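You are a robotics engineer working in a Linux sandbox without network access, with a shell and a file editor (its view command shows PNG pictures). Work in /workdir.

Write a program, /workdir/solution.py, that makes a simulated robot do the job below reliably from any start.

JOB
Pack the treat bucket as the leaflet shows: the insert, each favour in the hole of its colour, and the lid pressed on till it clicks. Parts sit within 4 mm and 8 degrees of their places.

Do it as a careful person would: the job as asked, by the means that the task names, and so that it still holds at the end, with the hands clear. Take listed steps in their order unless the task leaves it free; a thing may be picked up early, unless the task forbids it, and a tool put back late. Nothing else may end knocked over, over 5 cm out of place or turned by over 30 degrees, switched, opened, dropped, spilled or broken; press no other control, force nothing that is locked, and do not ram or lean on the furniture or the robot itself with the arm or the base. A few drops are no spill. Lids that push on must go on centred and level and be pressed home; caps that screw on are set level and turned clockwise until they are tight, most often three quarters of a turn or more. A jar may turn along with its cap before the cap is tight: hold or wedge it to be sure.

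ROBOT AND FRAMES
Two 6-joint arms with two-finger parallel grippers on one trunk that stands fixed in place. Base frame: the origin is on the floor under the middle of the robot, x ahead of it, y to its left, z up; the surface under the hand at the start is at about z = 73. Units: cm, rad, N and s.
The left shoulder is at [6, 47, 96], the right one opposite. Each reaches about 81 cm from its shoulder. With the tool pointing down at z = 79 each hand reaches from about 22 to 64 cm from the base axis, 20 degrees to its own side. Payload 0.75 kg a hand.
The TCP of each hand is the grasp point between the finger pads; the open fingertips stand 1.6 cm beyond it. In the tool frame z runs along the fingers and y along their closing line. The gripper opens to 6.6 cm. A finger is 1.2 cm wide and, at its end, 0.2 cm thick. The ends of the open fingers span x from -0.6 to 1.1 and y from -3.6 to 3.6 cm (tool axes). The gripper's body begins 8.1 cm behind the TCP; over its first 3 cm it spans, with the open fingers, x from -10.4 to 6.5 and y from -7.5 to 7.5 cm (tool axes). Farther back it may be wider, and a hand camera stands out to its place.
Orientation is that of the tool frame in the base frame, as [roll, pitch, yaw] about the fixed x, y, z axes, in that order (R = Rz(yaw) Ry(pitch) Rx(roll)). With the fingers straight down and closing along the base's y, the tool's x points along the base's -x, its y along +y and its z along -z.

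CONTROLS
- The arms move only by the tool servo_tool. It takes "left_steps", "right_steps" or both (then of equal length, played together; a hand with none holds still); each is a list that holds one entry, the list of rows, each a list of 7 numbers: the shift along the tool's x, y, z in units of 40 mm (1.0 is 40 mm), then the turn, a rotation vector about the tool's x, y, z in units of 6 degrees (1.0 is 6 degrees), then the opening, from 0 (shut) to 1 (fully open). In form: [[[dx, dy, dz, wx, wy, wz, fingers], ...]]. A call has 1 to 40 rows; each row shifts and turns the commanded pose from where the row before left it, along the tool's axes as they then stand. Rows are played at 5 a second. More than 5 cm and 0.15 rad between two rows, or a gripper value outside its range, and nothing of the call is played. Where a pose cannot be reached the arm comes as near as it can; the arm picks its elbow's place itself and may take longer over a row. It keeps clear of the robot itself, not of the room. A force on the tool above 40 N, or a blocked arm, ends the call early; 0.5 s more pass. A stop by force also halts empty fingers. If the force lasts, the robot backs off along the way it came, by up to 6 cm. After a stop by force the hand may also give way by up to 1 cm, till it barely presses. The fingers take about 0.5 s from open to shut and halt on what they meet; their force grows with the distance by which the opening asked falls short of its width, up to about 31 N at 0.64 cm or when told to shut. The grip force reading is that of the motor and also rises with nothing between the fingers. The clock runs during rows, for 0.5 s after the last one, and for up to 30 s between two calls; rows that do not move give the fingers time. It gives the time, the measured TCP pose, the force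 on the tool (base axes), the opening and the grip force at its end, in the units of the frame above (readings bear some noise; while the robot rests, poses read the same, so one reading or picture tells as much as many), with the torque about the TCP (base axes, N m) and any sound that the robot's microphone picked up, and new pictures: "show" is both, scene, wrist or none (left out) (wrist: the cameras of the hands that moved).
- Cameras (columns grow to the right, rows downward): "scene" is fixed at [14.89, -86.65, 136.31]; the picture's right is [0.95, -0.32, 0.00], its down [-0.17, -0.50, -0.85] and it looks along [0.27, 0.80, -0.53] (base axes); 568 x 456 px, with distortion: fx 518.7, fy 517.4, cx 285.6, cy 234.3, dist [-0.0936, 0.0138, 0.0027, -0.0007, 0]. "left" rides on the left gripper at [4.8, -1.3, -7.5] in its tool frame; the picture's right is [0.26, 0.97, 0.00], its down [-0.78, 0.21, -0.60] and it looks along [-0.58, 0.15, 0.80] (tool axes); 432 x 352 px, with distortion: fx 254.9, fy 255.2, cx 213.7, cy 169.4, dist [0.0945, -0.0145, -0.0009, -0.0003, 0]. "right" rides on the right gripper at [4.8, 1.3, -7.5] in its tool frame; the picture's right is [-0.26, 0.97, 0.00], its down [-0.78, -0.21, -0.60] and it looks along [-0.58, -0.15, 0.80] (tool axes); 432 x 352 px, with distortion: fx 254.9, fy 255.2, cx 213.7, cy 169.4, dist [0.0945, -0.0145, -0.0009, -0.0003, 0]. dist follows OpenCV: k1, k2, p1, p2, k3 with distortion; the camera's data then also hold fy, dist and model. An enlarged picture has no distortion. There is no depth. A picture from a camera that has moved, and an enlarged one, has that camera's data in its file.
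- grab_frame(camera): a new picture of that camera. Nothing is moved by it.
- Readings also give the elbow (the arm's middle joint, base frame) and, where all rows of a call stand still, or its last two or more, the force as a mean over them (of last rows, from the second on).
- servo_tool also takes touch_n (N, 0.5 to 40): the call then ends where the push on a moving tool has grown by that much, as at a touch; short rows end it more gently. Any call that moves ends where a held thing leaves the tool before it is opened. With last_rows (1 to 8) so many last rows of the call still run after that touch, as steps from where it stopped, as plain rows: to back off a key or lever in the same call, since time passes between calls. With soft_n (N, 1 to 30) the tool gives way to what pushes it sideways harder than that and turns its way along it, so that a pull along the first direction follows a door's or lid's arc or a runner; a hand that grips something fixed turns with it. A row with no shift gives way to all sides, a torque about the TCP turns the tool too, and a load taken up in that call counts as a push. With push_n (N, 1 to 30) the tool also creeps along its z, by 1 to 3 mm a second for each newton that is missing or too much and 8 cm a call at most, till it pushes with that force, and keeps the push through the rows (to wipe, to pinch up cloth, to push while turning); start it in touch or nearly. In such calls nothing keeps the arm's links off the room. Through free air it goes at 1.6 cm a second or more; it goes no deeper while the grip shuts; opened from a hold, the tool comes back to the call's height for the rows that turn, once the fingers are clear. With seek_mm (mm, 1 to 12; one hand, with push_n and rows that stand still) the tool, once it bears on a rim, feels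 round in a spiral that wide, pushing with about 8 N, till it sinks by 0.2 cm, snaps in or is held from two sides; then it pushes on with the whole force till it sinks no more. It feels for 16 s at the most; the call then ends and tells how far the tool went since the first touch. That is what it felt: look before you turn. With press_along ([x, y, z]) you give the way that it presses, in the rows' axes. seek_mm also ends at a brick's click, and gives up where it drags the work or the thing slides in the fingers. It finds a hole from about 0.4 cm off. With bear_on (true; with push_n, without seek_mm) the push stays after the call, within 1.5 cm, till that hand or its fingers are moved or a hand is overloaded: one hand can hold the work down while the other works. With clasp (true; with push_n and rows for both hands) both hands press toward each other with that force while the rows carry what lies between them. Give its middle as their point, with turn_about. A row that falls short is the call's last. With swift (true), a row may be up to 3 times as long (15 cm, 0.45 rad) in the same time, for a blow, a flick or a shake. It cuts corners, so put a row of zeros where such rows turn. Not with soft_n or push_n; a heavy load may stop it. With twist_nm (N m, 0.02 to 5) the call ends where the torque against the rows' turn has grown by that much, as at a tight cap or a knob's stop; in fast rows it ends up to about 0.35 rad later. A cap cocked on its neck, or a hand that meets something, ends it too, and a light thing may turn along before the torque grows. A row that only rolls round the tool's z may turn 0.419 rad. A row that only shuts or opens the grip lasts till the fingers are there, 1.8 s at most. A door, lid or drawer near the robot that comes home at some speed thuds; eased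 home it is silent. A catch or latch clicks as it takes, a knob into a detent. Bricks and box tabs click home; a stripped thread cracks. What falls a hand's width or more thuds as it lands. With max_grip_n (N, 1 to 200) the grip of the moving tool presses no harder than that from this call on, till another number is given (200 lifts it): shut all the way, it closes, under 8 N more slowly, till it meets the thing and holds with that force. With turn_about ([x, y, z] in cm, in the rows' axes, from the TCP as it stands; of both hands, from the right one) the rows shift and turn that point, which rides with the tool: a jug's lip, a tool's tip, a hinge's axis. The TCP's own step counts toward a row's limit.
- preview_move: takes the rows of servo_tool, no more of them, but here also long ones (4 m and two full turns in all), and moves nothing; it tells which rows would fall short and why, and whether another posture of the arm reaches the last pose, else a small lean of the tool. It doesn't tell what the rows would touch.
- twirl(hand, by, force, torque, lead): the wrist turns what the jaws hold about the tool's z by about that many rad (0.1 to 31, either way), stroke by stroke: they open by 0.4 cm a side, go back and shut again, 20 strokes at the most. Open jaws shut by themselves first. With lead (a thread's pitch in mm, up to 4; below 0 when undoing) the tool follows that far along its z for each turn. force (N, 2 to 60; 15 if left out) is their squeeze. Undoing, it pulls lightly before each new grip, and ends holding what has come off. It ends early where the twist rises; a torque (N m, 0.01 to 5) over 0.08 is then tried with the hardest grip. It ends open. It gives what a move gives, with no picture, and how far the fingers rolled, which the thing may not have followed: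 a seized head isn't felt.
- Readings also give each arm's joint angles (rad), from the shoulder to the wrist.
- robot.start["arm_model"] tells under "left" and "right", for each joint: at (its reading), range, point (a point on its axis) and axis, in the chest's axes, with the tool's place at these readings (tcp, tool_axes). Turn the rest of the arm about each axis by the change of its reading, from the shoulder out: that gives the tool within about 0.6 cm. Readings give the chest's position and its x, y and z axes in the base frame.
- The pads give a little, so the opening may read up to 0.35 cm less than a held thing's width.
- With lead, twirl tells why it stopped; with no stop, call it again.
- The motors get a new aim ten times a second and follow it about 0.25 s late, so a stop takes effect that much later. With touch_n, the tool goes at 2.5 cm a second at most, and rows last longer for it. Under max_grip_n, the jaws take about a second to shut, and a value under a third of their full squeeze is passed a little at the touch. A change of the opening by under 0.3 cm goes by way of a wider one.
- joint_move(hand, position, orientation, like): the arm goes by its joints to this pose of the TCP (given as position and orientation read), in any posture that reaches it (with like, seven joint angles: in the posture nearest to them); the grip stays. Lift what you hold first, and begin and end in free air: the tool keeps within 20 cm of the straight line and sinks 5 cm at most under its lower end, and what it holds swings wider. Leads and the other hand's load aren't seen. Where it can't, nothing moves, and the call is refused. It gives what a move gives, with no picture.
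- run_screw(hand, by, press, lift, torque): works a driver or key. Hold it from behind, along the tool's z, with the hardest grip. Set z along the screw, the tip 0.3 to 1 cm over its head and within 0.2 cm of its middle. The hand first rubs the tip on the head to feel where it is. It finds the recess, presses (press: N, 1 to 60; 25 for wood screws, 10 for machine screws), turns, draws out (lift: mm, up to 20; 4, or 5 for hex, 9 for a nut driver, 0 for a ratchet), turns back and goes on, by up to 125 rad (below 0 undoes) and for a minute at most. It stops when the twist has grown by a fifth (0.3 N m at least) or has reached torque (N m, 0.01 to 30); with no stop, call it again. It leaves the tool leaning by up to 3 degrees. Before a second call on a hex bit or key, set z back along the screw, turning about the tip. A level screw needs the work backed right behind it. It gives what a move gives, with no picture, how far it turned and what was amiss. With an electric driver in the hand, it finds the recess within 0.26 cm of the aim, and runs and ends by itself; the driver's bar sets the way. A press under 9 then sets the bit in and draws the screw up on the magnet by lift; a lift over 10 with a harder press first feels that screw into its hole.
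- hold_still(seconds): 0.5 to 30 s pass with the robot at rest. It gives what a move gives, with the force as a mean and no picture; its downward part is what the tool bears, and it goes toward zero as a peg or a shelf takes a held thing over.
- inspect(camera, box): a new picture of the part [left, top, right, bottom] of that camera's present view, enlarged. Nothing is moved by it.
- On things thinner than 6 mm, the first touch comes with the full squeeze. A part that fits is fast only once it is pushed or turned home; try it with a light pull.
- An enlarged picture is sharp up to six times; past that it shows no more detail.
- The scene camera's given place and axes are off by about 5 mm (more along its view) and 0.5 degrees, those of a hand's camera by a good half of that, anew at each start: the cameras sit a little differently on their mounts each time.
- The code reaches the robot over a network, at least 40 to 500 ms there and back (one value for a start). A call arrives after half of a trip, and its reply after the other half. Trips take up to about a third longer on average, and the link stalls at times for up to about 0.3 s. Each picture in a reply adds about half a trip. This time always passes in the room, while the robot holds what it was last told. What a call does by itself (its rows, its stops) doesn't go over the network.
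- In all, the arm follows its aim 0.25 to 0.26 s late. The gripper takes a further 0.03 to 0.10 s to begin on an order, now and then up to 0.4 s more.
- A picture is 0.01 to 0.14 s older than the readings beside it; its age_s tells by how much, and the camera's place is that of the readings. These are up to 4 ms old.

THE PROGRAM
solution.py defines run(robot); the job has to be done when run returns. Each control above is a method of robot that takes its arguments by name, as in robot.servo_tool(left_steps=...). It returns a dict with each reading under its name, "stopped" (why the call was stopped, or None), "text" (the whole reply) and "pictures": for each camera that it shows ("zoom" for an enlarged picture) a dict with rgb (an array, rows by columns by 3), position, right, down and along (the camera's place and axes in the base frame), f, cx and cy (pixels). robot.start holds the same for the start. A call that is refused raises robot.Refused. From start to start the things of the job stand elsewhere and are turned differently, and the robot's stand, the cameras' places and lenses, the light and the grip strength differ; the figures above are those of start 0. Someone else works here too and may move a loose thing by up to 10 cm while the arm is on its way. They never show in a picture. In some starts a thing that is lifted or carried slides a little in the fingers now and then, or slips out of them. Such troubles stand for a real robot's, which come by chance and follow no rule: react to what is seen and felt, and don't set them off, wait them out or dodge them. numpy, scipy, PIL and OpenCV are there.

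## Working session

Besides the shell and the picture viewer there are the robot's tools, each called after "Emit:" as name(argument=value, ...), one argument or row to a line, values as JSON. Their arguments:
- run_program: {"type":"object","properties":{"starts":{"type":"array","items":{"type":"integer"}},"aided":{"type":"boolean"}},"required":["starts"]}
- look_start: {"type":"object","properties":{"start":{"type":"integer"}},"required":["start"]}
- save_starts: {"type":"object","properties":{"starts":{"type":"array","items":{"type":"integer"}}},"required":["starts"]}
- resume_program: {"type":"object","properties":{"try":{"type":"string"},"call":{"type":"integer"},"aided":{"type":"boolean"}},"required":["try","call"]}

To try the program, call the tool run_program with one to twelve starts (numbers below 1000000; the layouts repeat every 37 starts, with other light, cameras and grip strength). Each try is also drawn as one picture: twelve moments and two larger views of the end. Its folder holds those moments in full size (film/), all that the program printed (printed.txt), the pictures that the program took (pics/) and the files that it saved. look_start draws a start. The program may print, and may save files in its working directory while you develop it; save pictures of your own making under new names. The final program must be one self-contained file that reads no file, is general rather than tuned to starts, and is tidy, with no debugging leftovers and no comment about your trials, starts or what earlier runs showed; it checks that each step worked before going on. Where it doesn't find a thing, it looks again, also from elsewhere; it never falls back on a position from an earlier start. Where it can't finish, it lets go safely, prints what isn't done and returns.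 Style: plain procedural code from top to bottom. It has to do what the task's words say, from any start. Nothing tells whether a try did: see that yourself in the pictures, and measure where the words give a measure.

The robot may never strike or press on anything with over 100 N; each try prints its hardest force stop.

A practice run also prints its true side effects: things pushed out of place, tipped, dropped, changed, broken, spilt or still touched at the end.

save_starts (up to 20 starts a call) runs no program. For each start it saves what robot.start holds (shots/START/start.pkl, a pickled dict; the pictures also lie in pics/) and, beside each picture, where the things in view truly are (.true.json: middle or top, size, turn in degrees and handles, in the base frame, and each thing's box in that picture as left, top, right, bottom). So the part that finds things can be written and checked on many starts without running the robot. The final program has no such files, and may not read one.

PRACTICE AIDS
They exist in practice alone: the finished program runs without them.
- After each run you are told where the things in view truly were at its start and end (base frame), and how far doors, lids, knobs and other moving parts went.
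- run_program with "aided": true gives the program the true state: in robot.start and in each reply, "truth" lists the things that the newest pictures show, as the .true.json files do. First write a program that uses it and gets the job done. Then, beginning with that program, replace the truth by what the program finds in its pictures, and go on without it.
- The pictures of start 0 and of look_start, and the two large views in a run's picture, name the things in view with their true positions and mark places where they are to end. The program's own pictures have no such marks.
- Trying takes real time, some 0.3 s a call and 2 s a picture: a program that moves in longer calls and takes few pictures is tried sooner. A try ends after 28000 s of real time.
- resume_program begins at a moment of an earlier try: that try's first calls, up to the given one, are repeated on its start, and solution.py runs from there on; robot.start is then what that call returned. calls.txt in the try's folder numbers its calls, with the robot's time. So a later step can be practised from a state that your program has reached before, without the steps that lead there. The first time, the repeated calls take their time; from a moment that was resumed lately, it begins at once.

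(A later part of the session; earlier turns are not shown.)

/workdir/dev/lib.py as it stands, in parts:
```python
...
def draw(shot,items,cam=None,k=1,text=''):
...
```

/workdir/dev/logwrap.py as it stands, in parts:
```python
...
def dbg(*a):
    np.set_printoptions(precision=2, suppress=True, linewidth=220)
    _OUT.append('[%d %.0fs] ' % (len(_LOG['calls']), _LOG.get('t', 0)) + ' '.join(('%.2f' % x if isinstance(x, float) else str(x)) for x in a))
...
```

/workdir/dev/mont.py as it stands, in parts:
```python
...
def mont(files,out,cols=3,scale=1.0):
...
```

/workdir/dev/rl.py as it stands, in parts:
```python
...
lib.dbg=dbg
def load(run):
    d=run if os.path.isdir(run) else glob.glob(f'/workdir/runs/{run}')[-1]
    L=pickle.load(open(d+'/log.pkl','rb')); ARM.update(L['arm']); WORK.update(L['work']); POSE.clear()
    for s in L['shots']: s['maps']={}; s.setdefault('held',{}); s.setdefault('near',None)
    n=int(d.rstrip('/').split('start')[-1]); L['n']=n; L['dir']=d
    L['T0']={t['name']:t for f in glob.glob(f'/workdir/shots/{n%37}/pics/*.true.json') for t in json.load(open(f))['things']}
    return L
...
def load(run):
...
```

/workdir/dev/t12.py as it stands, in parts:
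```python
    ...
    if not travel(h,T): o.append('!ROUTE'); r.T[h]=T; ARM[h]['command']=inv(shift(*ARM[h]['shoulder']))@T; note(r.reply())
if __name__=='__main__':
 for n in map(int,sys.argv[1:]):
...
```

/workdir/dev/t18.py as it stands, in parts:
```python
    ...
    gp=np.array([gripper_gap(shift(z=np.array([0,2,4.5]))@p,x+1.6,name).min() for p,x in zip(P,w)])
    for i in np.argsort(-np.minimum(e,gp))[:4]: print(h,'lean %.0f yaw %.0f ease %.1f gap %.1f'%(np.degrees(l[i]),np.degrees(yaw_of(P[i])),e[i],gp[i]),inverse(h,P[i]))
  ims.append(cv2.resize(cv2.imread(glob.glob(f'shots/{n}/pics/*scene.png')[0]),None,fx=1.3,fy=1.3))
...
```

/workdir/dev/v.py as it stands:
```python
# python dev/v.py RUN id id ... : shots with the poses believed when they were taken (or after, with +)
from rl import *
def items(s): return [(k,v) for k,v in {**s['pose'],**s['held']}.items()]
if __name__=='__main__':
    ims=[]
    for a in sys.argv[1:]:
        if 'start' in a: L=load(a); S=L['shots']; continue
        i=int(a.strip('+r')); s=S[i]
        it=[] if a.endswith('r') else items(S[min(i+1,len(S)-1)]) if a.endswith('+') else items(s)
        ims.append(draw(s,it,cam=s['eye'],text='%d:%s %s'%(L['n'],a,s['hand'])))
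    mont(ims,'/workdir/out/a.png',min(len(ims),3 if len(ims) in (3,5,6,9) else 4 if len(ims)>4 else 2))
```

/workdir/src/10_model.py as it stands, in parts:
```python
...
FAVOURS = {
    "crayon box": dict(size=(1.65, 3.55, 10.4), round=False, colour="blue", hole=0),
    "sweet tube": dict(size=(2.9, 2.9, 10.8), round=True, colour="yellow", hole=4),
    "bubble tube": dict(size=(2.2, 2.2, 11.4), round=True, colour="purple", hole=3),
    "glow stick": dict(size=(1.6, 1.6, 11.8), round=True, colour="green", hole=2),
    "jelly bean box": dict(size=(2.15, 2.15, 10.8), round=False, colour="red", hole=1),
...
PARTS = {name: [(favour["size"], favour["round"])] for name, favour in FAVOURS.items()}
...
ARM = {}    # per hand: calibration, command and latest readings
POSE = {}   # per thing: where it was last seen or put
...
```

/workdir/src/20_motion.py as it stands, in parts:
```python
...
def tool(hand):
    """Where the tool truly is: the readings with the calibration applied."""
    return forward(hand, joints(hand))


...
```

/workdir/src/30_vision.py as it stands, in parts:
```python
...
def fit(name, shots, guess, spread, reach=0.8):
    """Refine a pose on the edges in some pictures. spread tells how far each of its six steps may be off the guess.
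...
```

View /workdir/runs/015_start23/film.png

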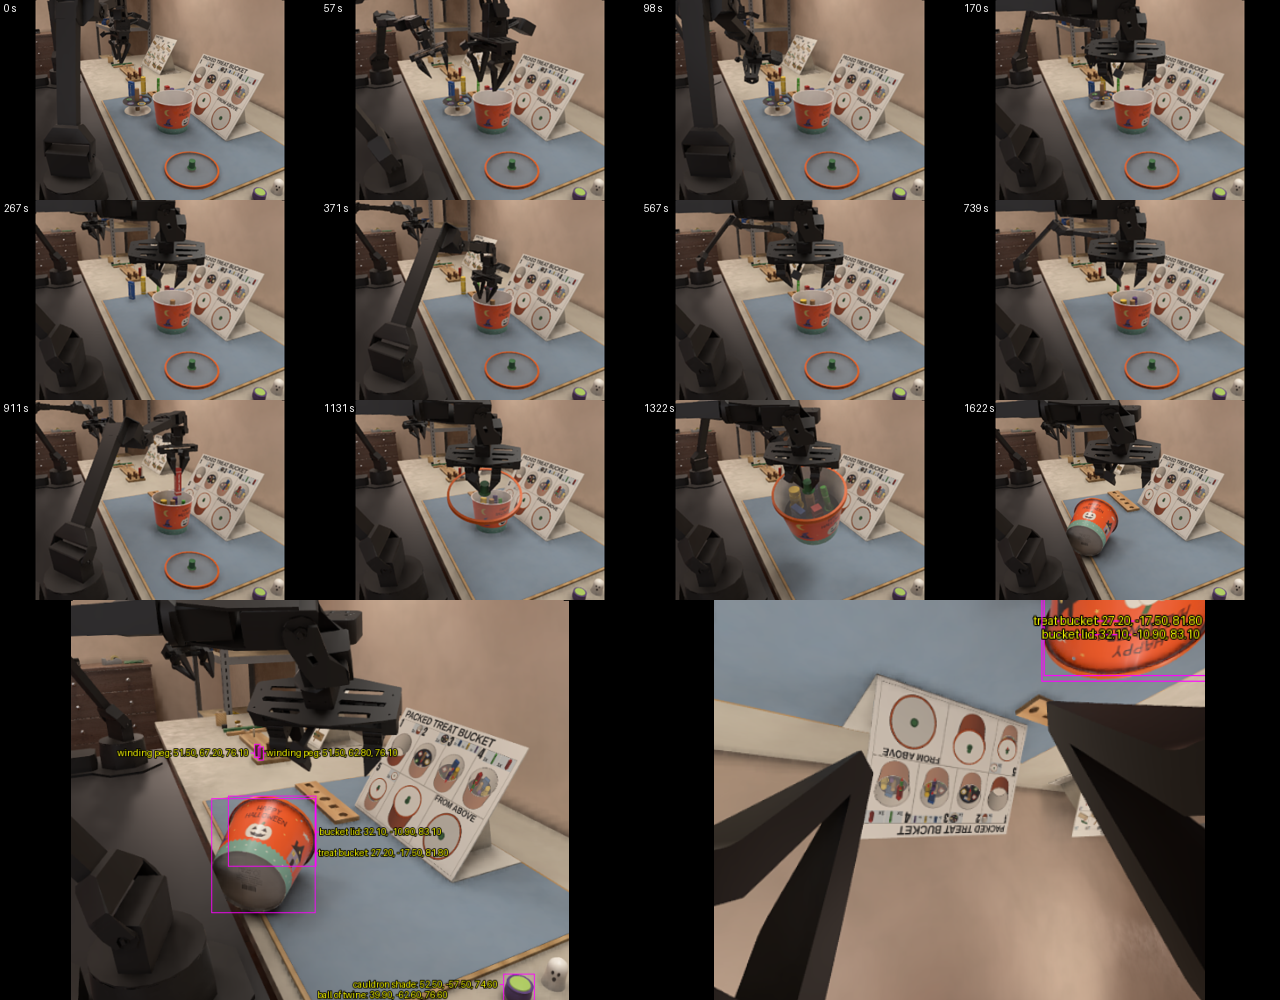

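```bash
cd /workdir && cat > dev/an.sh <<'EOF'
#!/bin/bash
# an.sh RUNPREFIX : the irregular events of each try
for d in /workdir/runs/$1_start*; do echo "== $(basename $d) $(grep -c CHOOSE $d/dbg.txt) chooses, $(tail -1 $d/dbg.txt | cut -d']' -f1)] $(cat $d/printed.txt | head -2)"
grep "BLOCKED\|FAILED\|MOVED\|DROPPED\|${2:-press}\|failed\|STOPPED\|REACH\|NO ROUTE\|out of view\|Error\|inf \|thud" $d/dbg.txt | sed 's/array(//; s/  */ /g; s/\[ /[/g' | cut -c1-120 | head -${3:-14}; done
EOF
chmod +x dev/an.sh; dev/an.sh 015 | grep -v "^$"
```

```text
== 015_start1 13 chooses, [608 808s] 
[23 45s] NO ROUTE left [46.48 30.3 97.05]
[591 789s] aim: out of view [148]
[594 793s] aim: out of view [149]
[604 803s] press 15 [0.06 0.12 -0.01] [-0. -0.58 0.16] snap
== 015_start10 11 chooses, [527 900s] 
[522 892s] press 15 [0.13 0.08 -0.15] [0.1 -0.56 -0.23] None
[523 895s] press 22 [0.26 0.12 -0.22] [0.08 -1.08 -0.2 ] snap
== 015_start12 14 chooses, [635 886s] 
[78 175s] approach failed [0.02 0.12 0.53]
[612 862s] aim: out of view [158]
[615 865s] aim: out of view [159]
[630 879s] press 15 [0.05 0.13 0.14] [0.45 -0.71 0.17] None
[631 881s] press 22 [0.05 0.14 0.07] [0.41 -1.17 0.09] snap
== 015_start13 14 chooses, [682 924s] 
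[520 730s] BLOCKED [0. 0.] [0.09 0.1 -0.01] 134
[528 736s] BLOCKED [-0.05 -0.05] [0.01 0.03 0.15] 135
[538 745s] BLOCKED [-0.1 -0.1] [0.1 -0.06 0.12] 136
[552 756s] BLOCKED [-0.15 -0.05] [0.06 0.05 0.1 ] 137
[565 767s] BLOCKED [-0.15 -0.1 ] [-0.1 -0.19 0.11] 138
[576 776s] BLOCKED [-0.2 0.05] [-0.16 0.19 0.11] 139
[577 777s] PUT FAILED 2.11
[661 901s] aim: out of view [169]
[678 919s] press 15 [0.14 0.12 0.05] [-0.24 -1.33 -0.27] snap
== 015_start15 13 chooses, [644 977s] 
[125 240s] MOVED sweet tube [-1.16 2.97 0.9 ] [39, 40]
[151 291s] PUT FAILED 3.48
[570 892s] aim: out of view [159]
[572 895s] aim: out of view [160]
[621 950s] aim: out of view [170]
[624 954s] aim: out of view [171]
[639 970s] press 15 [0.06 0.09 0.11] [0.33 -0.47 0.19] None
[640 972s] press 22 [0.07 0.13 0.02] [0.44 -0.85 0.21] snap
== 015_start16 12 chooses, [584 947s] 
[178 346s] BLOCKED [0. 0.] [-0.11 -0.05 -0.15] 55
[565 921s] aim: out of view [143]
[568 926s] aim: out of view [144]
[580 942s] press 15 [0.11 0.06 -0.06] [0.01 -0.92 0.17] snap
== 015_start18 12 chooses, [616 1064s] 
[171 362s] BLOCKED [0. 0.] [0.17 0.15 -0.21] 54
[533 952s] BLOCKED [0. 0.] [0.06 0.07 0.01] 135
[544 964s] BLOCKED [-0.05 -0.05] [-0.1 0.05 -0. ] 136
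[593 1030s] aim: out of view [144]
[596 1036s] aim: out of view [145]
[612 1057s] press 15 [0.12 0.07 0.12] [-0.58 -0.91 0.09] snap
== 015_start19 14 chooses, [621 823s] 
[560 760s] BLOCKED [0. 0.] [0.13 0.21 -0.02] 142
[604 806s] aim: out of view [150]
[607 809s] aim: out of view [151]
[617 818s] press 15 [0.18 0.07 -0.16] [0.78 0.38 0.01] snap
== 015_start20 14 chooses, [787 1318s] 
[256 487s] BLOCKED [0. 0.] [0.23 0.09 0.62] 74
[268 500s] BLOCKED [-0.05 0. ] [0.39 0.08 0.54] 75
[282 514s] BLOCKED [-0.05 0. ] [0.36 0.1 0.51] 76
[298 531s] BLOCKED [-0.05 0. ] [0.49 -0.09 0.43] 77
[311 544s] BLOCKED [-0.05 0. ] [-0.02 -0. 0.33] 78
[325 558s] BLOCKED [-0.05 -0.1 ] [0.4 -0.12 0.15] 79
[328 562s] PUT FAILED 2.76
[333 576s] PUT FAILED 2.76
[337 584s] PUT FAILED 2.76
[341 592s] PUT FAILED 2.76
[694 1182s] aim: out of view [179]
[696 1185s] aim: out of view [180]
[741 1244s] aim: out of view [190]
[744 1248s] aim: out of view [191]
== 015_start23 21 chooses, [1082 1618s] Not packed: lid
[70 167s] MOVED insert [4.59 5.92 -0.14] [28, 29]
[353 556s] MOVED bubble tube [3.57 13.46 0.04] [100, 101]
[374 588s] MOVED bubble tube [4.01 13.29 0.04] [110, 111]
[629 928s] BLOCKED [0. 0.] [-0.08 -0.01 -0.07] 178
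[672 980s] aim: out of view [186]
[675 983s] aim: out of view [187]
[689 997s] press 15 [0.13 0.09 0.33] [0.18 -0.67 0.18] None
[690 999s] press 22 [0.28 0.24 0.34] [0.47 -1.66 0.26] None
[691 1002s] press 30 [0.67 0.48 0.32] [0.84 -3.17 0.32] None
[691 1002s] PUT FAILED 2.05
[734 1073s] aim: out of view [201]
[736 1075s] aim: out of view [202]
[757 1095s] press 15 [0.09 0.25 0.35] [0.27 -1.26 0.59] None
[758 1097s] press 22 [0.17 0.36 0.34] [0.38 -2.01 0.78] None
== 015_start4 12 chooses, [579 1006s] 
[329 614s] aim: out of view [91]
[553 970s] aim: out of view [142]
[556 975s] aim: out of view [143]
[575 1001s] press 15 [0.13 0.12 -0.05] [0.2 -0.91 0.03] snap
== 015_start7 13 chooses, [568 734s] 
[261 376s] MOVED bubble tube [9.15 20.05 0.38] [69, 70]
[554 720s] aim: out of view [146]
[564 730s] press 15 [0.11 0. -0.01] [-0.38 -0.66 0.23] snap
```

```bash
cd /workdir && export OMP_NUM_THREADS=1; grep -A40 "CHOOSE lid" runs/015_start23/dbg.txt | head -45 | sed 's/array(//; s/  */ /g; s/\[ /[/g' | cut -c1-150; python dev/v.py 015_start23 184 186 187 015_start10 133 134 015_start1 149; grep -n "aim\|load" runs/015_start10/dbg.txt | tail -4
```

```text
[654 952s] CHOOSE lid 2.37 right True ([48.69, -9.92, 87.6 ]), 5)
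[657 960s] sight right lid [180] [0.04 -0.06 -0.21] [-0.39 -0.15 0. ] [0.87]
[660 965s] watch [181] 0.94
[662 967s] sight right lid [183] [0.04 0.07 0.09] [-0.37 0.49 -0. ] [0.77]
[667 975s] gripped lid 2.05 2.05 [0.16 -0.03 -0.02 -0. 0. 0.01]
[671 980s] watch [184] 0.85
[672 980s] aim: out of view [186]
[672 980s] load lid [186] [-0.07 -0.02 0.16] [0.09 0.13 -0. ] 0.81
[675 983s] aim: out of view [187]
[675 983s] load lid [187] [-0.02 -0.01 0.02] [0.11 0.04 -0. ] 0.88
[678 986s] creep [0.1 0.14 1.3 ] [0.02 -0.29 0.07] 0.65 [2.9 3.4 2.3]
[679 987s] creep [0.15 0.14 1.23] [-0.06 -0.43 0.05] 0.57 [1.6 2. 3.2]
[680 988s] creep [0.21 0.17 1.19] [-0.04 -0.49 0.05] 0.46 [1.4 2.1 4. ]
[681 989s] creep [0.13 0.12 0.86] [-0.09 -0.32 0.04] 0.60 [5.7 5.7 4.6]
[682 990s] creep [0.06 0.01 0.69] [0.05 0.03 -0.52] 0.60 [5.7 4.7 4.2]
[683 991s] creep [0.01 -0.01 0.65] [0.07 0.15 -0.57] 0.49 [-6. -5.9 0.8]
[684 991s] creep [-0.03 -0.01 0.64] [0.07 0.15 -0.46] 0.35 [4.7 4.9 5.2]
[685 992s] creep [0.04 0.02 0.37] [0.12 -0.02 -0.18] 0.60 [9.6 7.9 10.2]
[686 993s] creep [0.04 0.01 0.38] [0.15 -0.14 -0.08] 0.44 [-1.6 -1.3 5.4]
[687 994s] creep [0.04 0.01 0.38] [0.15 -0.14 -0.08] 0.29 [1.7 1.5 7.5]
[688 995s] creep [0.04 0.01 0.37] [0.15 -0.14 0.04] 0.15 [4.9 4.6 11.4]
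[689 997s] press 15 [0.13 0.09 0.33] [0.18 -0.67 0.18] None
[690 999s] press 22 [0.28 0.24 0.34] [0.47 -1.66 0.26] None
[691 1002s] press 30 [0.67 0.48 0.32] [0.84 -3.17 0.32] None
[691 1002s] PUT FAILED 2.05
[694 1010s] sight left bucket [188] [-0.2 0.3 -0.14] [-1.71 0.17 0. ] [0.86]
[696 1015s] sight left insert [189] [0.46 -0.15 -0.29] [-0.34 0.11 -29. ] [0.29 0.16 0.1 0.14 0.06 0.03]
[698 1019s] sight left insert [190] [-0.02 0.53 -0.03] [0.05 -0.02 7.52] [0.36 0.35 0.3 0.08 0.17 0.03]
[700 1024s] sight left insert [191] [0.02 0.08 0.04] [0.28 0.01 -2.35] [0.16 0.09 0.14 0.15 0.12 0.07]
[705 1036s] watch [192] 0.95
[707 1039s] load lid [194] [-0.12 -0.07 -0.05] [-1.26 6.4 -0. ] 0.82
[711 1043s] creep [0.09 -0.02 0.62] [0.01 -0.08 0.04] 0.60 [0.4 1.2 3.4]
[712 1044s] creep [0.07 -0.02 0.37] [0.03 -0.19 0.03] 0.60 [0.4 0.2 2.9]
[713 1045s] creep [0.06 -0.06 0.13] [-0.02 -0.03 0.03] 0.60 [-0.8 0.2 3.8]
[714 1046s] creep [0.09 -0.06 -0.02] [0. -0.14 0.03] 0.60 [1.3 -0.1 7.2]
[715 1047s] creep [0.1 -0.06 -0.04] [0.02 -0.19 0.02] 0.40 [-2.7 -2.2 18.8]
[715 1047s] landed [0.1 -0.06 -0.04] [0.02 -0.19 0.02]
[718 1051s] CHOOSE lid 2.36 right True ([48.5 , -9.63, 87.6 ]), 5)
[721 1057s] sight right lid [195] [0.02 0.04 -0.27] [-0.23 0.7 -0. ] [0.84]
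[724 1060s] watch [196] 0.95
[726 1062s] sight right lid [198] [0.02 -0.04 0.17] [-0.27 0.2 0. ] [0.77]
[729 1068s] gripped lid 2.17 2.05 [0.19 -0.01 0.1 0.01 0.01 -0. ]
[733 1073s] watch [199] 0.86
[734 1073s] aim: out of view [201]
[734 1073s] load lid [201] [-0.09 -0. 0.05] [0.07 -0.68 0. ] 0.84
268:[507 872s] aim bucket [134] [-0.05  0.   -0.03] [-0.19  0.15  0.  ] 0.91 [0.09 0.09 0.02]
269:[507 872s] load lid [134] [-0.25 -0.12  0.11] [ 0.27  2.24 -0.01] 0.82
270:[510 877s] aim bucket [135] [ 0.   -0.    0.06] [-0.11  0.15 -0.  ] 0.82 [0.08 0.09 0.02]
271:[510 877s] load lid [135] [-0.01  0.01 -0.  ] [-0.05 -0.03 -0.  ] 0.82
```

View /workdir/out/a.png

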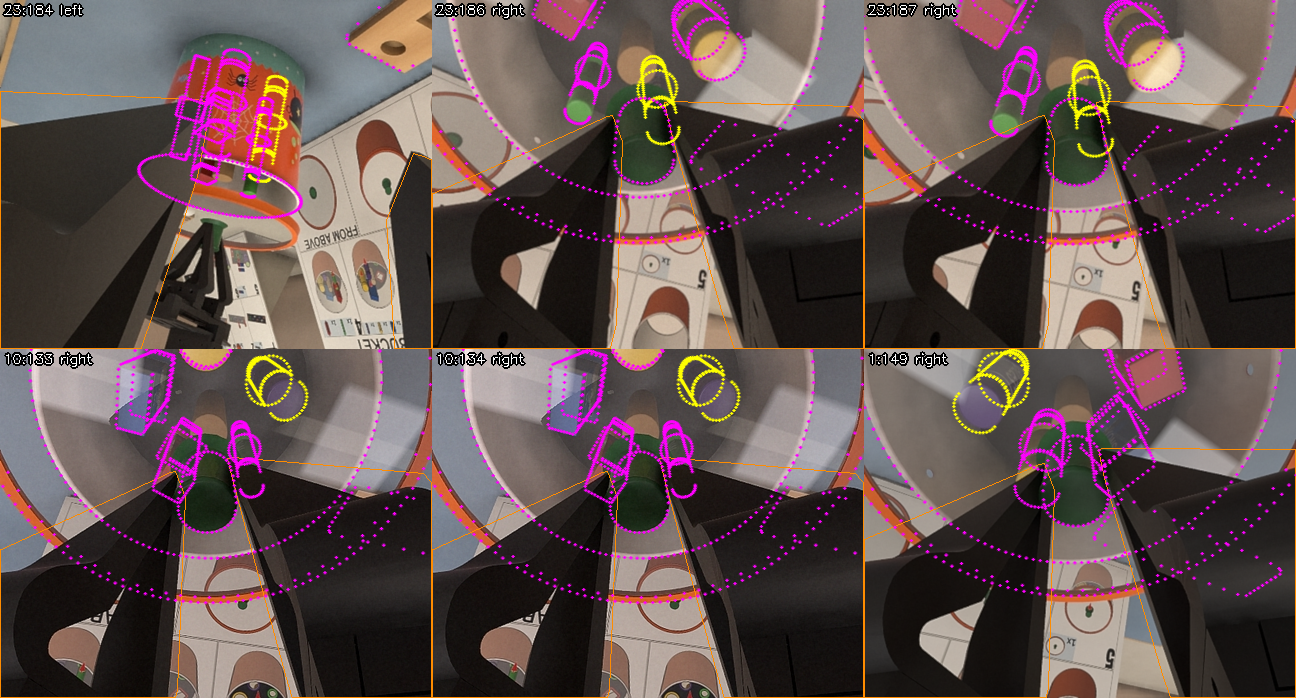

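```bash
cd /workdir && export OMP_NUM_THREADS=1; grep "bubble" runs/015_start23/dbg.txt | sed 's/array(//; s/  */ /g; s/\[ /[/g' | cut -c1-150 | head -30; grep "bubble" runs/015_start7/dbg.txt | sed 's/array(//; s/  */ /g; s/\[ /[/g' | cut -c1-150 | head -12;  python dev/v.py 015_start23 100 101 101+ 015_start7 69 70 70+
```

```text
[60 143s] locate bubble tube [51.54 -66.82 74.66] [0.06 1. -0. ] 0.65
[273 447s] locate bubble tube [52.37 -55.43 74.48] [0.55 -0.83 0.01] 0.36
[316 486s] CHOOSE bubble tube 10.44 right False ([33.94, -15.47, 73.9 ]), 90)
[319 495s] sight right bubble tube [86] [-0.67 -0.39 0.2 ] [5.11 -3.13 -0. ] [0.21 0.14]
[321 500s] sight right bubble tube [86, 87] [-0.54 -0.17 -0.58] [4.6 -4.31 -0. ] [0.14 0.13]
[323 504s] sight right bubble tube [86, 87, 88] [-0.52 -0.31 -0.17] [4.31 -3.34 -0. ] [0.16 0.1 ]
[330 514s] locate bubble tube [54.89 -47.9 74.62] [-0.27 -0.96 -0.03] 0.19
[344 541s] locate bubble tube [56.44 6.42 73.95] [0.01 0.01 1. ] 0.60
[347 549s] sight left bubble tube [98] [0.25 0.15 0.2 ] [0.4 -0.62 0. ] [0.98]
[347 549s] CHOOSE bubble tube 6.41 left False ([34.04, -1.97, 73.9 ]), 30)
[350 554s] sight left bubble tube [99] [-0.06 -0.03 -0. ] [-0.07 -0.08 -0. ] [0.97]
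[353 556s] locate bubble tube [60.2 20. 74.19] [0.75 0.66 0.08] 0.43
[353 556s] MOVED bubble tube [3.57 13.46 0.04] [100, 101]
[355 560s] sight left bubble tube [102] [-0.06 -0.52 0.47] [-1.77 -2.64 -0. ] [0.04 0.02]
[357 563s] sight left bubble tube [102, 103] [8.65 7.22 0.85] [174.44 -0. -2.66] [0.03 0.04]
[359 567s] sight left bubble tube [102, 103, 104] [-0.32 -0.03 0.31] [-1.59 -2.26 -0. ] [0.06 0.03]
[366 578s] locate bubble tube [56.87 6.28 73.88] [-0.02 -0.01 1. ] 0.61
[368 581s] sight left bubble tube [108] [-0.25 0.23 0.27] [-0.54 1.18 0. ] [1.01]
[368 581s] CHOOSE bubble tube 6.38 left False ([34.02, -4.97, 73.9 ]), 30)
[371 586s] sight left bubble tube [109] [-0.08 0.04 0.02] [0.03 -0.09 0. ] [0.96]
[374 588s] locate bubble tube [60.55 19.85 74.21] [0.72 0.69 0.07] 0.40
[374 588s] MOVED bubble tube [4.01 13.29 0.04] [110, 111]
[376 592s] sight left bubble tube [112] [7.94 8.31 1.42] [174.39 0. -0.04] [0.02 0.04]
[378 596s] sight left bubble tube [112, 113] [-0.23 -0.51 0.69] [-7.14 -1.54 -0.02] [0.06 0.03]
[380 599s] sight left bubble tube [112, 113, 114] [8.22 7.76 1.2 ] [176.96 0. -4.09] [0.03 0.03]
[387 610s] locate bubble tube [56.79 6.66 73.98] [-0.01 0. 1. ] 0.49
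[389 614s] sight left bubble tube [118] [-0.13 0.03 0.1 ] [0.01 0.49 -0. ] [0.98]
[389 614s] CHOOSE bubble tube 6.40 left False ([35.54, -1.98, 73.9 ]), 30)
[392 618s] sight left bubble tube [119] [-0.08 -0.14 0.07] [-0.28 0.01 0. ] [0.98]
[395 620s] locate bubble tube [69.92 29.6 74.45] [-0.58 -0.81 0.09] 0.26
[60 134s] locate bubble tube [49.45 1.19 73.88] [-0.01 0.01 1. ] 0.71
[254 360s] CHOOSE bubble tube 6.08 left False ([32.92, -2.97, 73.9 ]), 20)
[258 374s] sight left bubble tube [68] [-0.27 0.14 0.25] [0.31 0.57 0. ] [0.98]
[261 376s] locate bubble tube [58.33 21.38 74.51] [-0.41 -0.91 -0.01] 0.43
[261 376s] MOVED bubble tube [9.15 20.05 0.38] [69, 70]
[263 379s] sight left bubble tube [71] [-4.46 -10.24 0.13] [155.51 0. -0.36] [0.02 0.18]
[265 382s] sight left bubble tube [71, 72] [-4.63 -10.72 0.73] [155.68 0.01 0.38] [0.03 0.2 ]
[267 385s] sight left bubble tube [71, 72, 73] [-4.76 -10.11 0.13] [159.91 0.02 0.61] [0.03 0.07]
[274 395s] locate bubble tube [49.22 1.44 74.02] [-0. -0.01 1. ] 0.62
[276 398s] sight left bubble tube [77] [-0.06 -0.03 0.1 ] [-0.58 0.11 0. ] [0.86]
[276 398s] CHOOSE bubble tube 6.07 left False ([32.91, -1.47, 73.9 ]), 20)
[279 403s] sight left bubble tube [78] [0.01 -0.06 0.02] [0.02 -0.05 -0. ] [0.94]
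```

View /workdir/out/a.png

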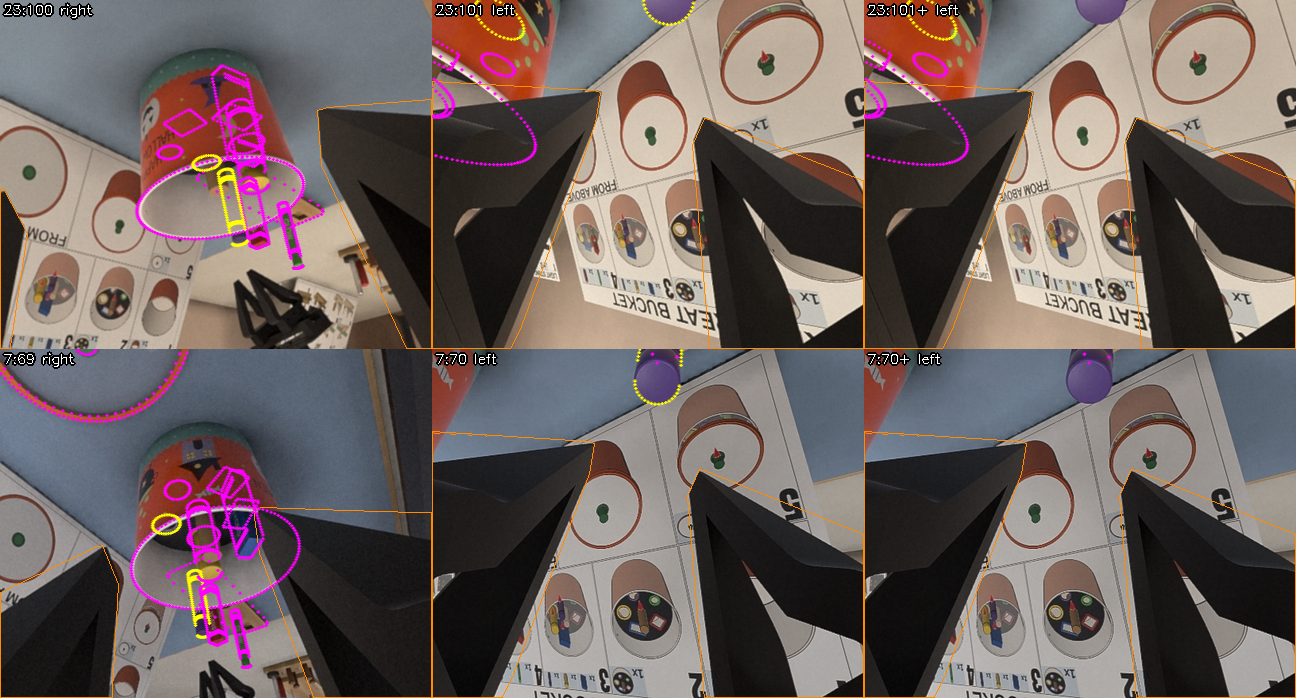

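```bash
cd /workdir && export OMP_NUM_THREADS=1; sed -n '/^\[23[0-9] /,/^\[35[0-9] /p' runs/015_start20/dbg.txt | sed 's/array(//; s/  */ /g; s/\[ /[/g' | cut -c1-130 | awk 'NR<34 || !/creep|align/' | head -70; python dev/v.py 015_start20 68 69 73 74 76 79
```

```text
[231 457s] gripped sweet tube 2.76 2.90 [-0.02 0.17 -0.02 -0. -0. 0. ]
[235 465s] watch [66, 67] 1.00
[235 465s] locate bubble tube [53.57 -69.14 74.5 ] [-0.02 1. 0.03] 0.32
[240 470s] aim insert [70] [-0.05 0.04 -0.04] [0.02 -0.11 -0.1 ] 0.78 [0.08 0.08 0.1 ]
[240 470s] load sweet tube [68, 69] [0.92 -0.07 0.7 ] [-8.07 2.6 -0.03] 0.83
[242 474s] aim insert [71] [-0.04 0.03 -0.05] [-0.01 0.09 0.23] 0.90 [0.07 0.06 0.06]
[247 478s] aim insert [72, 73] [-0.09 0.09 0.02] [-0.32 0.29 -0.5 ] 0.81 [0.07 0.05 0.05]
[248 480s] align [0.06 -0.12 0.67] [0.07 0.5 0.11]
[249 481s] align [0.02 -0.02 0.66] [0.29 0.16 -0.15]
[250 482s] creep [0.02 -0.01 0.66] [0.37 0.03 -0.3 ] 0.65 [0. -0.7 5.6]
[251 483s] creep [0.03 -0.02 0.65] [0.38 0.02 -0.42] 0.51 [7.6 3.5 9.8]
[252 484s] creep [0.03 -0.02 0.65] [0.47 -0.06 -0.43] 0.36 [7.7 4.6 12.3]
[253 485s] creep [0.07 0. 0.64] [0.33 -0.13 -0.53] 0.22 [6.4 4.5 13.2]
[254 486s] creep [0.16 0.08 0.64] [0.17 -0.31 -0.61] 0.08 [7.5 2.7 15.3]
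[255 487s] creep [0.23 0.09 0.62] [0.03 -0.39 -0.77] -0.05 [6.9 3.8 16. ]
[256 487s] BLOCKED [0. 0.] [0.23 0.09 0.62] 74
[261 493s] align [0.06 -0.04 0.63] [-0.07 -0.02 -0.08]
[262 494s] creep [0.02 -0.04 0.62] [0.04 -0.05 -0.08] 0.66 [-3.7 -3.7 2.8]
[263 495s] creep [0.03 -0.04 0.62] [0.04 -0.05 -0.08] 0.51 [-1.2 -3.2 5.2]
[264 496s] creep [0.03 -0.03 0.62] [0.04 -0.05 -0.08] 0.36 [-0.6 -2.5 6.9]
[265 498s] creep [0.1 0.06 0.6 ] [-0.12 -0.23 -0.1 ] 0.23 [0.2 -0.9 9.1]
[266 498s] creep [0.13 0.07 0.59] [-0.13 -0.28 -0.17] 0.09 [4.2 0.7 12.1]
[267 500s] creep [0.44 0.08 0.54] [-0.25 -0.75 -0.8 ] -0.01 [6.4 3.4 14.1]
[268 500s] BLOCKED [-0.05 0. ] [0.39 0.08 0.54] 75
[270 502s] align [0.13 -0.07 0.6 ] [-0.04 0.14 0.38]
[271 503s] align [0.09 -0.08 0.6 ] [0.12 0.2 -0.27]
[272 504s] align [0.03 -0.1 0.61] [0.28 0.16 -0.03]
[273 506s] align [0.06 -0.11 0.61] [0.61 -0.2 -0.52]
[274 507s] align [0.06 -0.11 0.6 ] [0.6 -0.2 -0.35]
[275 508s] align [0.01 -0.02 0.61] [0.64 -0.58 0.44]
[276 509s] creep [0.02 0.09 0.59] [0.68 -0.71 -0. ] 0.67 [0.6 -0.8 3.6]
[277 510s] creep [0.03 0.11 0.59] [0.65 -0.81 -0.04] 0.52 [-0.3 -2.7 7.7]
[278 511s] creep [0.04 0.1 0.59] [0.65 -0.81 -0.04] 0.37 [1.6 -1.2 10.9]
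[282 514s] BLOCKED [-0.05 0. ] [0.36 0.1 0.51] 76
[298 531s] BLOCKED [-0.05 0. ] [0.49 -0.09 0.43] 77
[311 544s] BLOCKED [-0.05 0. ] [-0.02 -0. 0.33] 78
[325 558s] BLOCKED [-0.05 -0.1 ] [0.4 -0.12 0.15] 79
[328 562s] PUT FAILED 2.76
[331 573s] sight left bucket [80] [-1.35 0.85 0.11] [-1.3 0. 0. ] [1.]
[333 576s] sight left insert [81] [0.06 -0.04 0.07] [0.29 0.72 10.39] [0.81 0.8 0.8 0.8 0.07 0.07]
[333 576s] PUT FAILED 2.76
[335 581s] sight left bucket [82] [-0.02 -0.1 -0.01] [0.21 0.23 0. ] [1.01]
[337 584s] sight left insert [83] [0.07 -0.03 -0.02] [0.36 -0.27 -0.05] [0.85 0.85 0.05 0.07 0.05 0.04]
[337 584s] PUT FAILED 2.76
[339 588s] sight left bucket [84] [0.16 -0.18 0.11] [-0.09 -0.36 0. ] [1.01]
[341 592s] sight left insert [85] [0.02 -0.02 -0.01] [0.04 -0.12 -0.08] [0.96]
[341 592s] PUT FAILED 2.76
[345 603s] watch [86] 0.99
[345 603s] locate bubble tube [53.62 -69.68 74.67] [-0.13 0.99 -0.07] 0.23
[347 607s] load sweet tube [88] [-3.02 -1.1 0.06] [23.2 -5.36 0.29] 0.88
```

View /workdir/out/a.png

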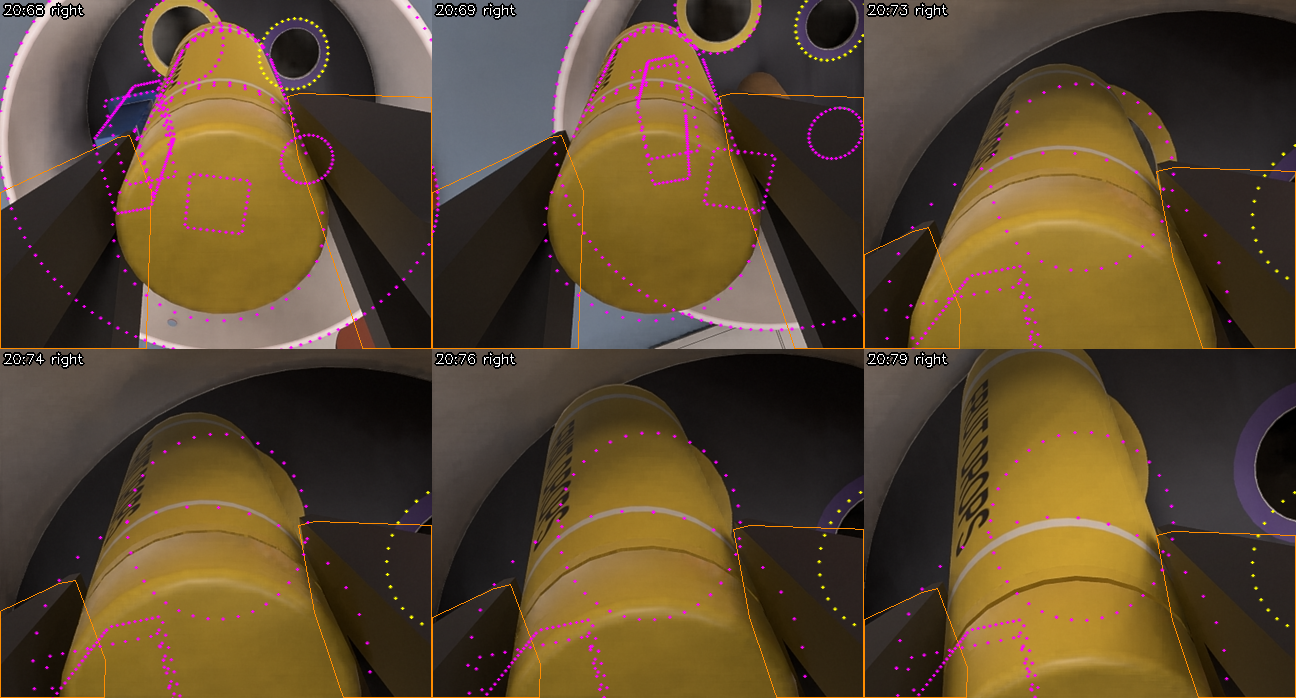

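```bash
cd /workdir && export OMP_NUM_THREADS=1; cat > dev/t23.py <<'EOF'
# replay of logged in-hand fits: support of the plain fit and the logged result
from rl import *
import re
def cases(pattern):
    for d in sorted(glob.glob('/workdir/runs/'+pattern)):
        L=load(d); S=L['shots']
        for line in open(d+'/dbg.txt'):
            m=re.match(r'\[(\d+) \d+s\] load ([a-z ]+) \[([\d, ]+)\]',line)
            if m:
                ids=list(map(int,m[3].split(','))); s=S[ids[-1]]; h=s['hand']
                POSE.clear(); POSE.update(s['pose']); ARM[h].update(q=s['q'],holds=m[2],grasp=s['grasp'].copy(),width=s['width'])
                yield L,h,m[2],[dict(S[i],id=i) for i in ids],line
if __name__=='__main__':
  for L,h,name,shots,line in cases(sys.argv[1]):
    if name not in FAVOURS: continue
    k=load_(h) if 0 else tool(h)@ARM[h]['grasp']
    r=[dict(s,q=ARM[h]['q'],held={name:k}) for s in shots]
    p,sup,_=fit(name,r,k,[0.5,0.5,0.3,0.05,0.05,0.003 if PARTS[name][0][1] else 0.1],0.6)
    if sup<0.86 or np.linalg.norm((p-k)[:3,3])>0.35: print(L['n'],name[:6],[s['id'] for s in shots],'%.2f'%sup,(p-k)[:3,3],'| logged',re.sub(' +',' ',line.split('] ',2)[2].strip()),'lean %.0f'%np.degrees(np.arcsin(ARM[h]['grasp'][0,3]/9.5)))
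EOF
sed -i 's/^def load(run):/def load(run):/' dev/rl.py; grep -n "def load" dev/rl.py src/*.py; python dev/t23.py '015_*'
```

```text
dev/rl.py:7:def load(run):
dev/rl.py:22:def load(run):
src/50_main.py:9:def load(hand):
1 bubble [88] 0.85 [ 0.13 -0.05  0.05] | logged [ 0.13 -0.04 0.05] [-0. -0.44 -0.03] 0.85 lean 25
1 jelly  [128] 0.79 [0.09 0.08 0.02] | logged [0.09 0.08 0.02] [ 0.04 -0.4 0.24] 0.78 lean 11
10 crayon [41] 0.80 [ 0.04 -0.1  -0.11] | logged [ 0.06 -0.09 -0.64] [-1.81 0.17 -0.03] 0.91 lean 22
10 sweet  [68, 69] 0.96 [ 0.07  0.02 -0.69] | logged [ 0.07 0.02 -0.69] [0.48 0.12 0.01] 0.93 lean 1
10 glow s [101, 102] 0.85 [ 0.06  0.04 -0.08] | logged [ 0.06 0.04 -0.08] [-0.54 0.07 0. ] 0.85 lean -0
12 sweet  [65] 0.96 [ 0.06 -0.05 -1.  ] | logged [ 0.06 -0.05 -1. ] [ 0.33 -0.31 -0. ] 0.92 lean 3
12 sweet  [72, 73] 0.92 [ 0.01  0.07 -0.47] | logged [ 0.01 0.07 -0.47] [-0.18 0.07 0. ] 0.90 lean -3
13 crayon [41] 0.66 [-0.1   0.1  -0.11] | logged [-0.17 0.17 -1.38] [ 0.65 -1.56 -0.43] 0.92 lean 1
13 bubble [81] 0.85 [ 0.28 -0.36 -0.33] | logged [ 0.42 -0.61 -0.33] [ 2.2 -3.12 -0. ] 0.85 lean 40
15 sweet  [77] 1.00 [-0.24 -0.28 -0.37] | logged [-0.24 -0.28 -0.37] [ 0.15 -2.73 -0. ] 0.98 lean 56
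15 jelly  [150] 0.57 [-0.    0.22 -0.03] | logged [ 0.21 -0.12 -1.03] [-0.08 1.35 2.15] 0.92 lean 11
16 jelly  [123] 0.85 [-0.12 -0.07 -0.06] | logged [-0.07 -0.05 -0.06] [-0.02 0.25 1.74] 0.92 lean 11
18 sweet  [62] 0.77 [ 0.08  0.07 -0.12] | logged [ 0.33 0.43 -0.28] [5.32 2.48 0.04] 0.81 lean 40
18 sweet  [69, 70] 0.69 [0.11 0.22 0.05] | logged [-0.01 0.11 -0.4 ] [ 0.07 -0.36 0.01] 0.69 lean -4
19 bubble [88] 0.76 [ 0.2  -0.38 -0.24] | logged [ 0.52 -0.85 -0.03] [-3.58 -2.2 0.01] 0.91 lean 37
20 sweet  [68, 69] 0.80 [-0.13 -0.13 -0.1 ] | logged [ 0.92 -0.07 0.7 ] [-8.07 2.6 -0.03] 0.83 lean -8
20 sweet  [88] 0.45 [0.14 0.03 0.29] | logged [-3.02 -1.1 0.06] [23.2 -5.36 0.29] 0.88 lean -13
20 bubble [130] 0.84 [-0.05  0.02  0.07] | logged [-0.05 0.02 0.07] [0.06 0.98 0.04] 0.85 lean 23
20 jelly  [170] 0.84 [-0.01 -0.08  0.09] | logged [-0.01 -0.08 0.09] [-0.9 -0.26 -0.16] 0.85 lean 12
23 crayon [52] 0.79 [-0.08 -0.01  0.  ] | logged [-0.05 -0.02 -0.14] [0.67 1.41 1.16] 0.85 lean 1
23 crayon [59, 60] 0.77 [-0.04 -0.   -0.21] | logged [-0.14 -0.02 -0.28] [-0.39 1.05 0.51] 0.90 lean -3
23 glow s [145] 0.92 [-0.08  0.15 -0.35] | logged [-0.08 0.15 -0.35] [0.53 0.79 0. ] 0.90 lean 0
4 crayon [41] 0.79 [ 0.03  0.04 -0.02] | logged [0.08 0.07 0.14] [-1.66 -0.69 3.14] 0.85 lean 5
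4 sweet  [68, 69] 0.84 [-0.07 -0.01 -0.07] | logged [-0.08 0. -0.07] [-0.19 -0.22 0.03] 0.87 lean -5
4 bubble [81] 0.85 [0.05 0.36 0.07] | logged [0.3 0.74 0.11] [ 3.89 -2.91 0.01] 0.87 lean 30
7 bubble [84] 0.85 [-0.09 -0.02 -0.03] | logged [-0.09 -0.02 -0.03] [-0.1 0.3 -0. ] 0.84 lean 21
```

```bash
cd /workdir && export OMP_NUM_THREADS=1; cat > dev/t24.py <<'EOF'
from t23 import *
want={(18,69),(4,68),(10,68),(19,88),(13,81),(18,62)}; ims=[]
for pat in ('015_start18','015_start4','015_start10','015_start19','015_start13'):
  for L,h,name,shots,line in cases(pat):
    if (L['n'],shots[0]['id']) in want:
        k=tool(h)@ARM[h]['grasp']; r=[dict(s,q=ARM[h]['q'],held={name:k}) for s in shots]
        p,sup,_=fit(name,r,k,[0.5,0.5,0.3,0.05,0.05,0.003],0.6)
        ims.append(draw(r[0],[(name,p)],k=1.5,text='%d:%d %.2f'%(L['n'],shots[0]['id'],sup))[:, 100:550])
mont(ims,'/workdir/out/a.png',3)
EOF
python dev/t24.py
```

```text
(no output)
```

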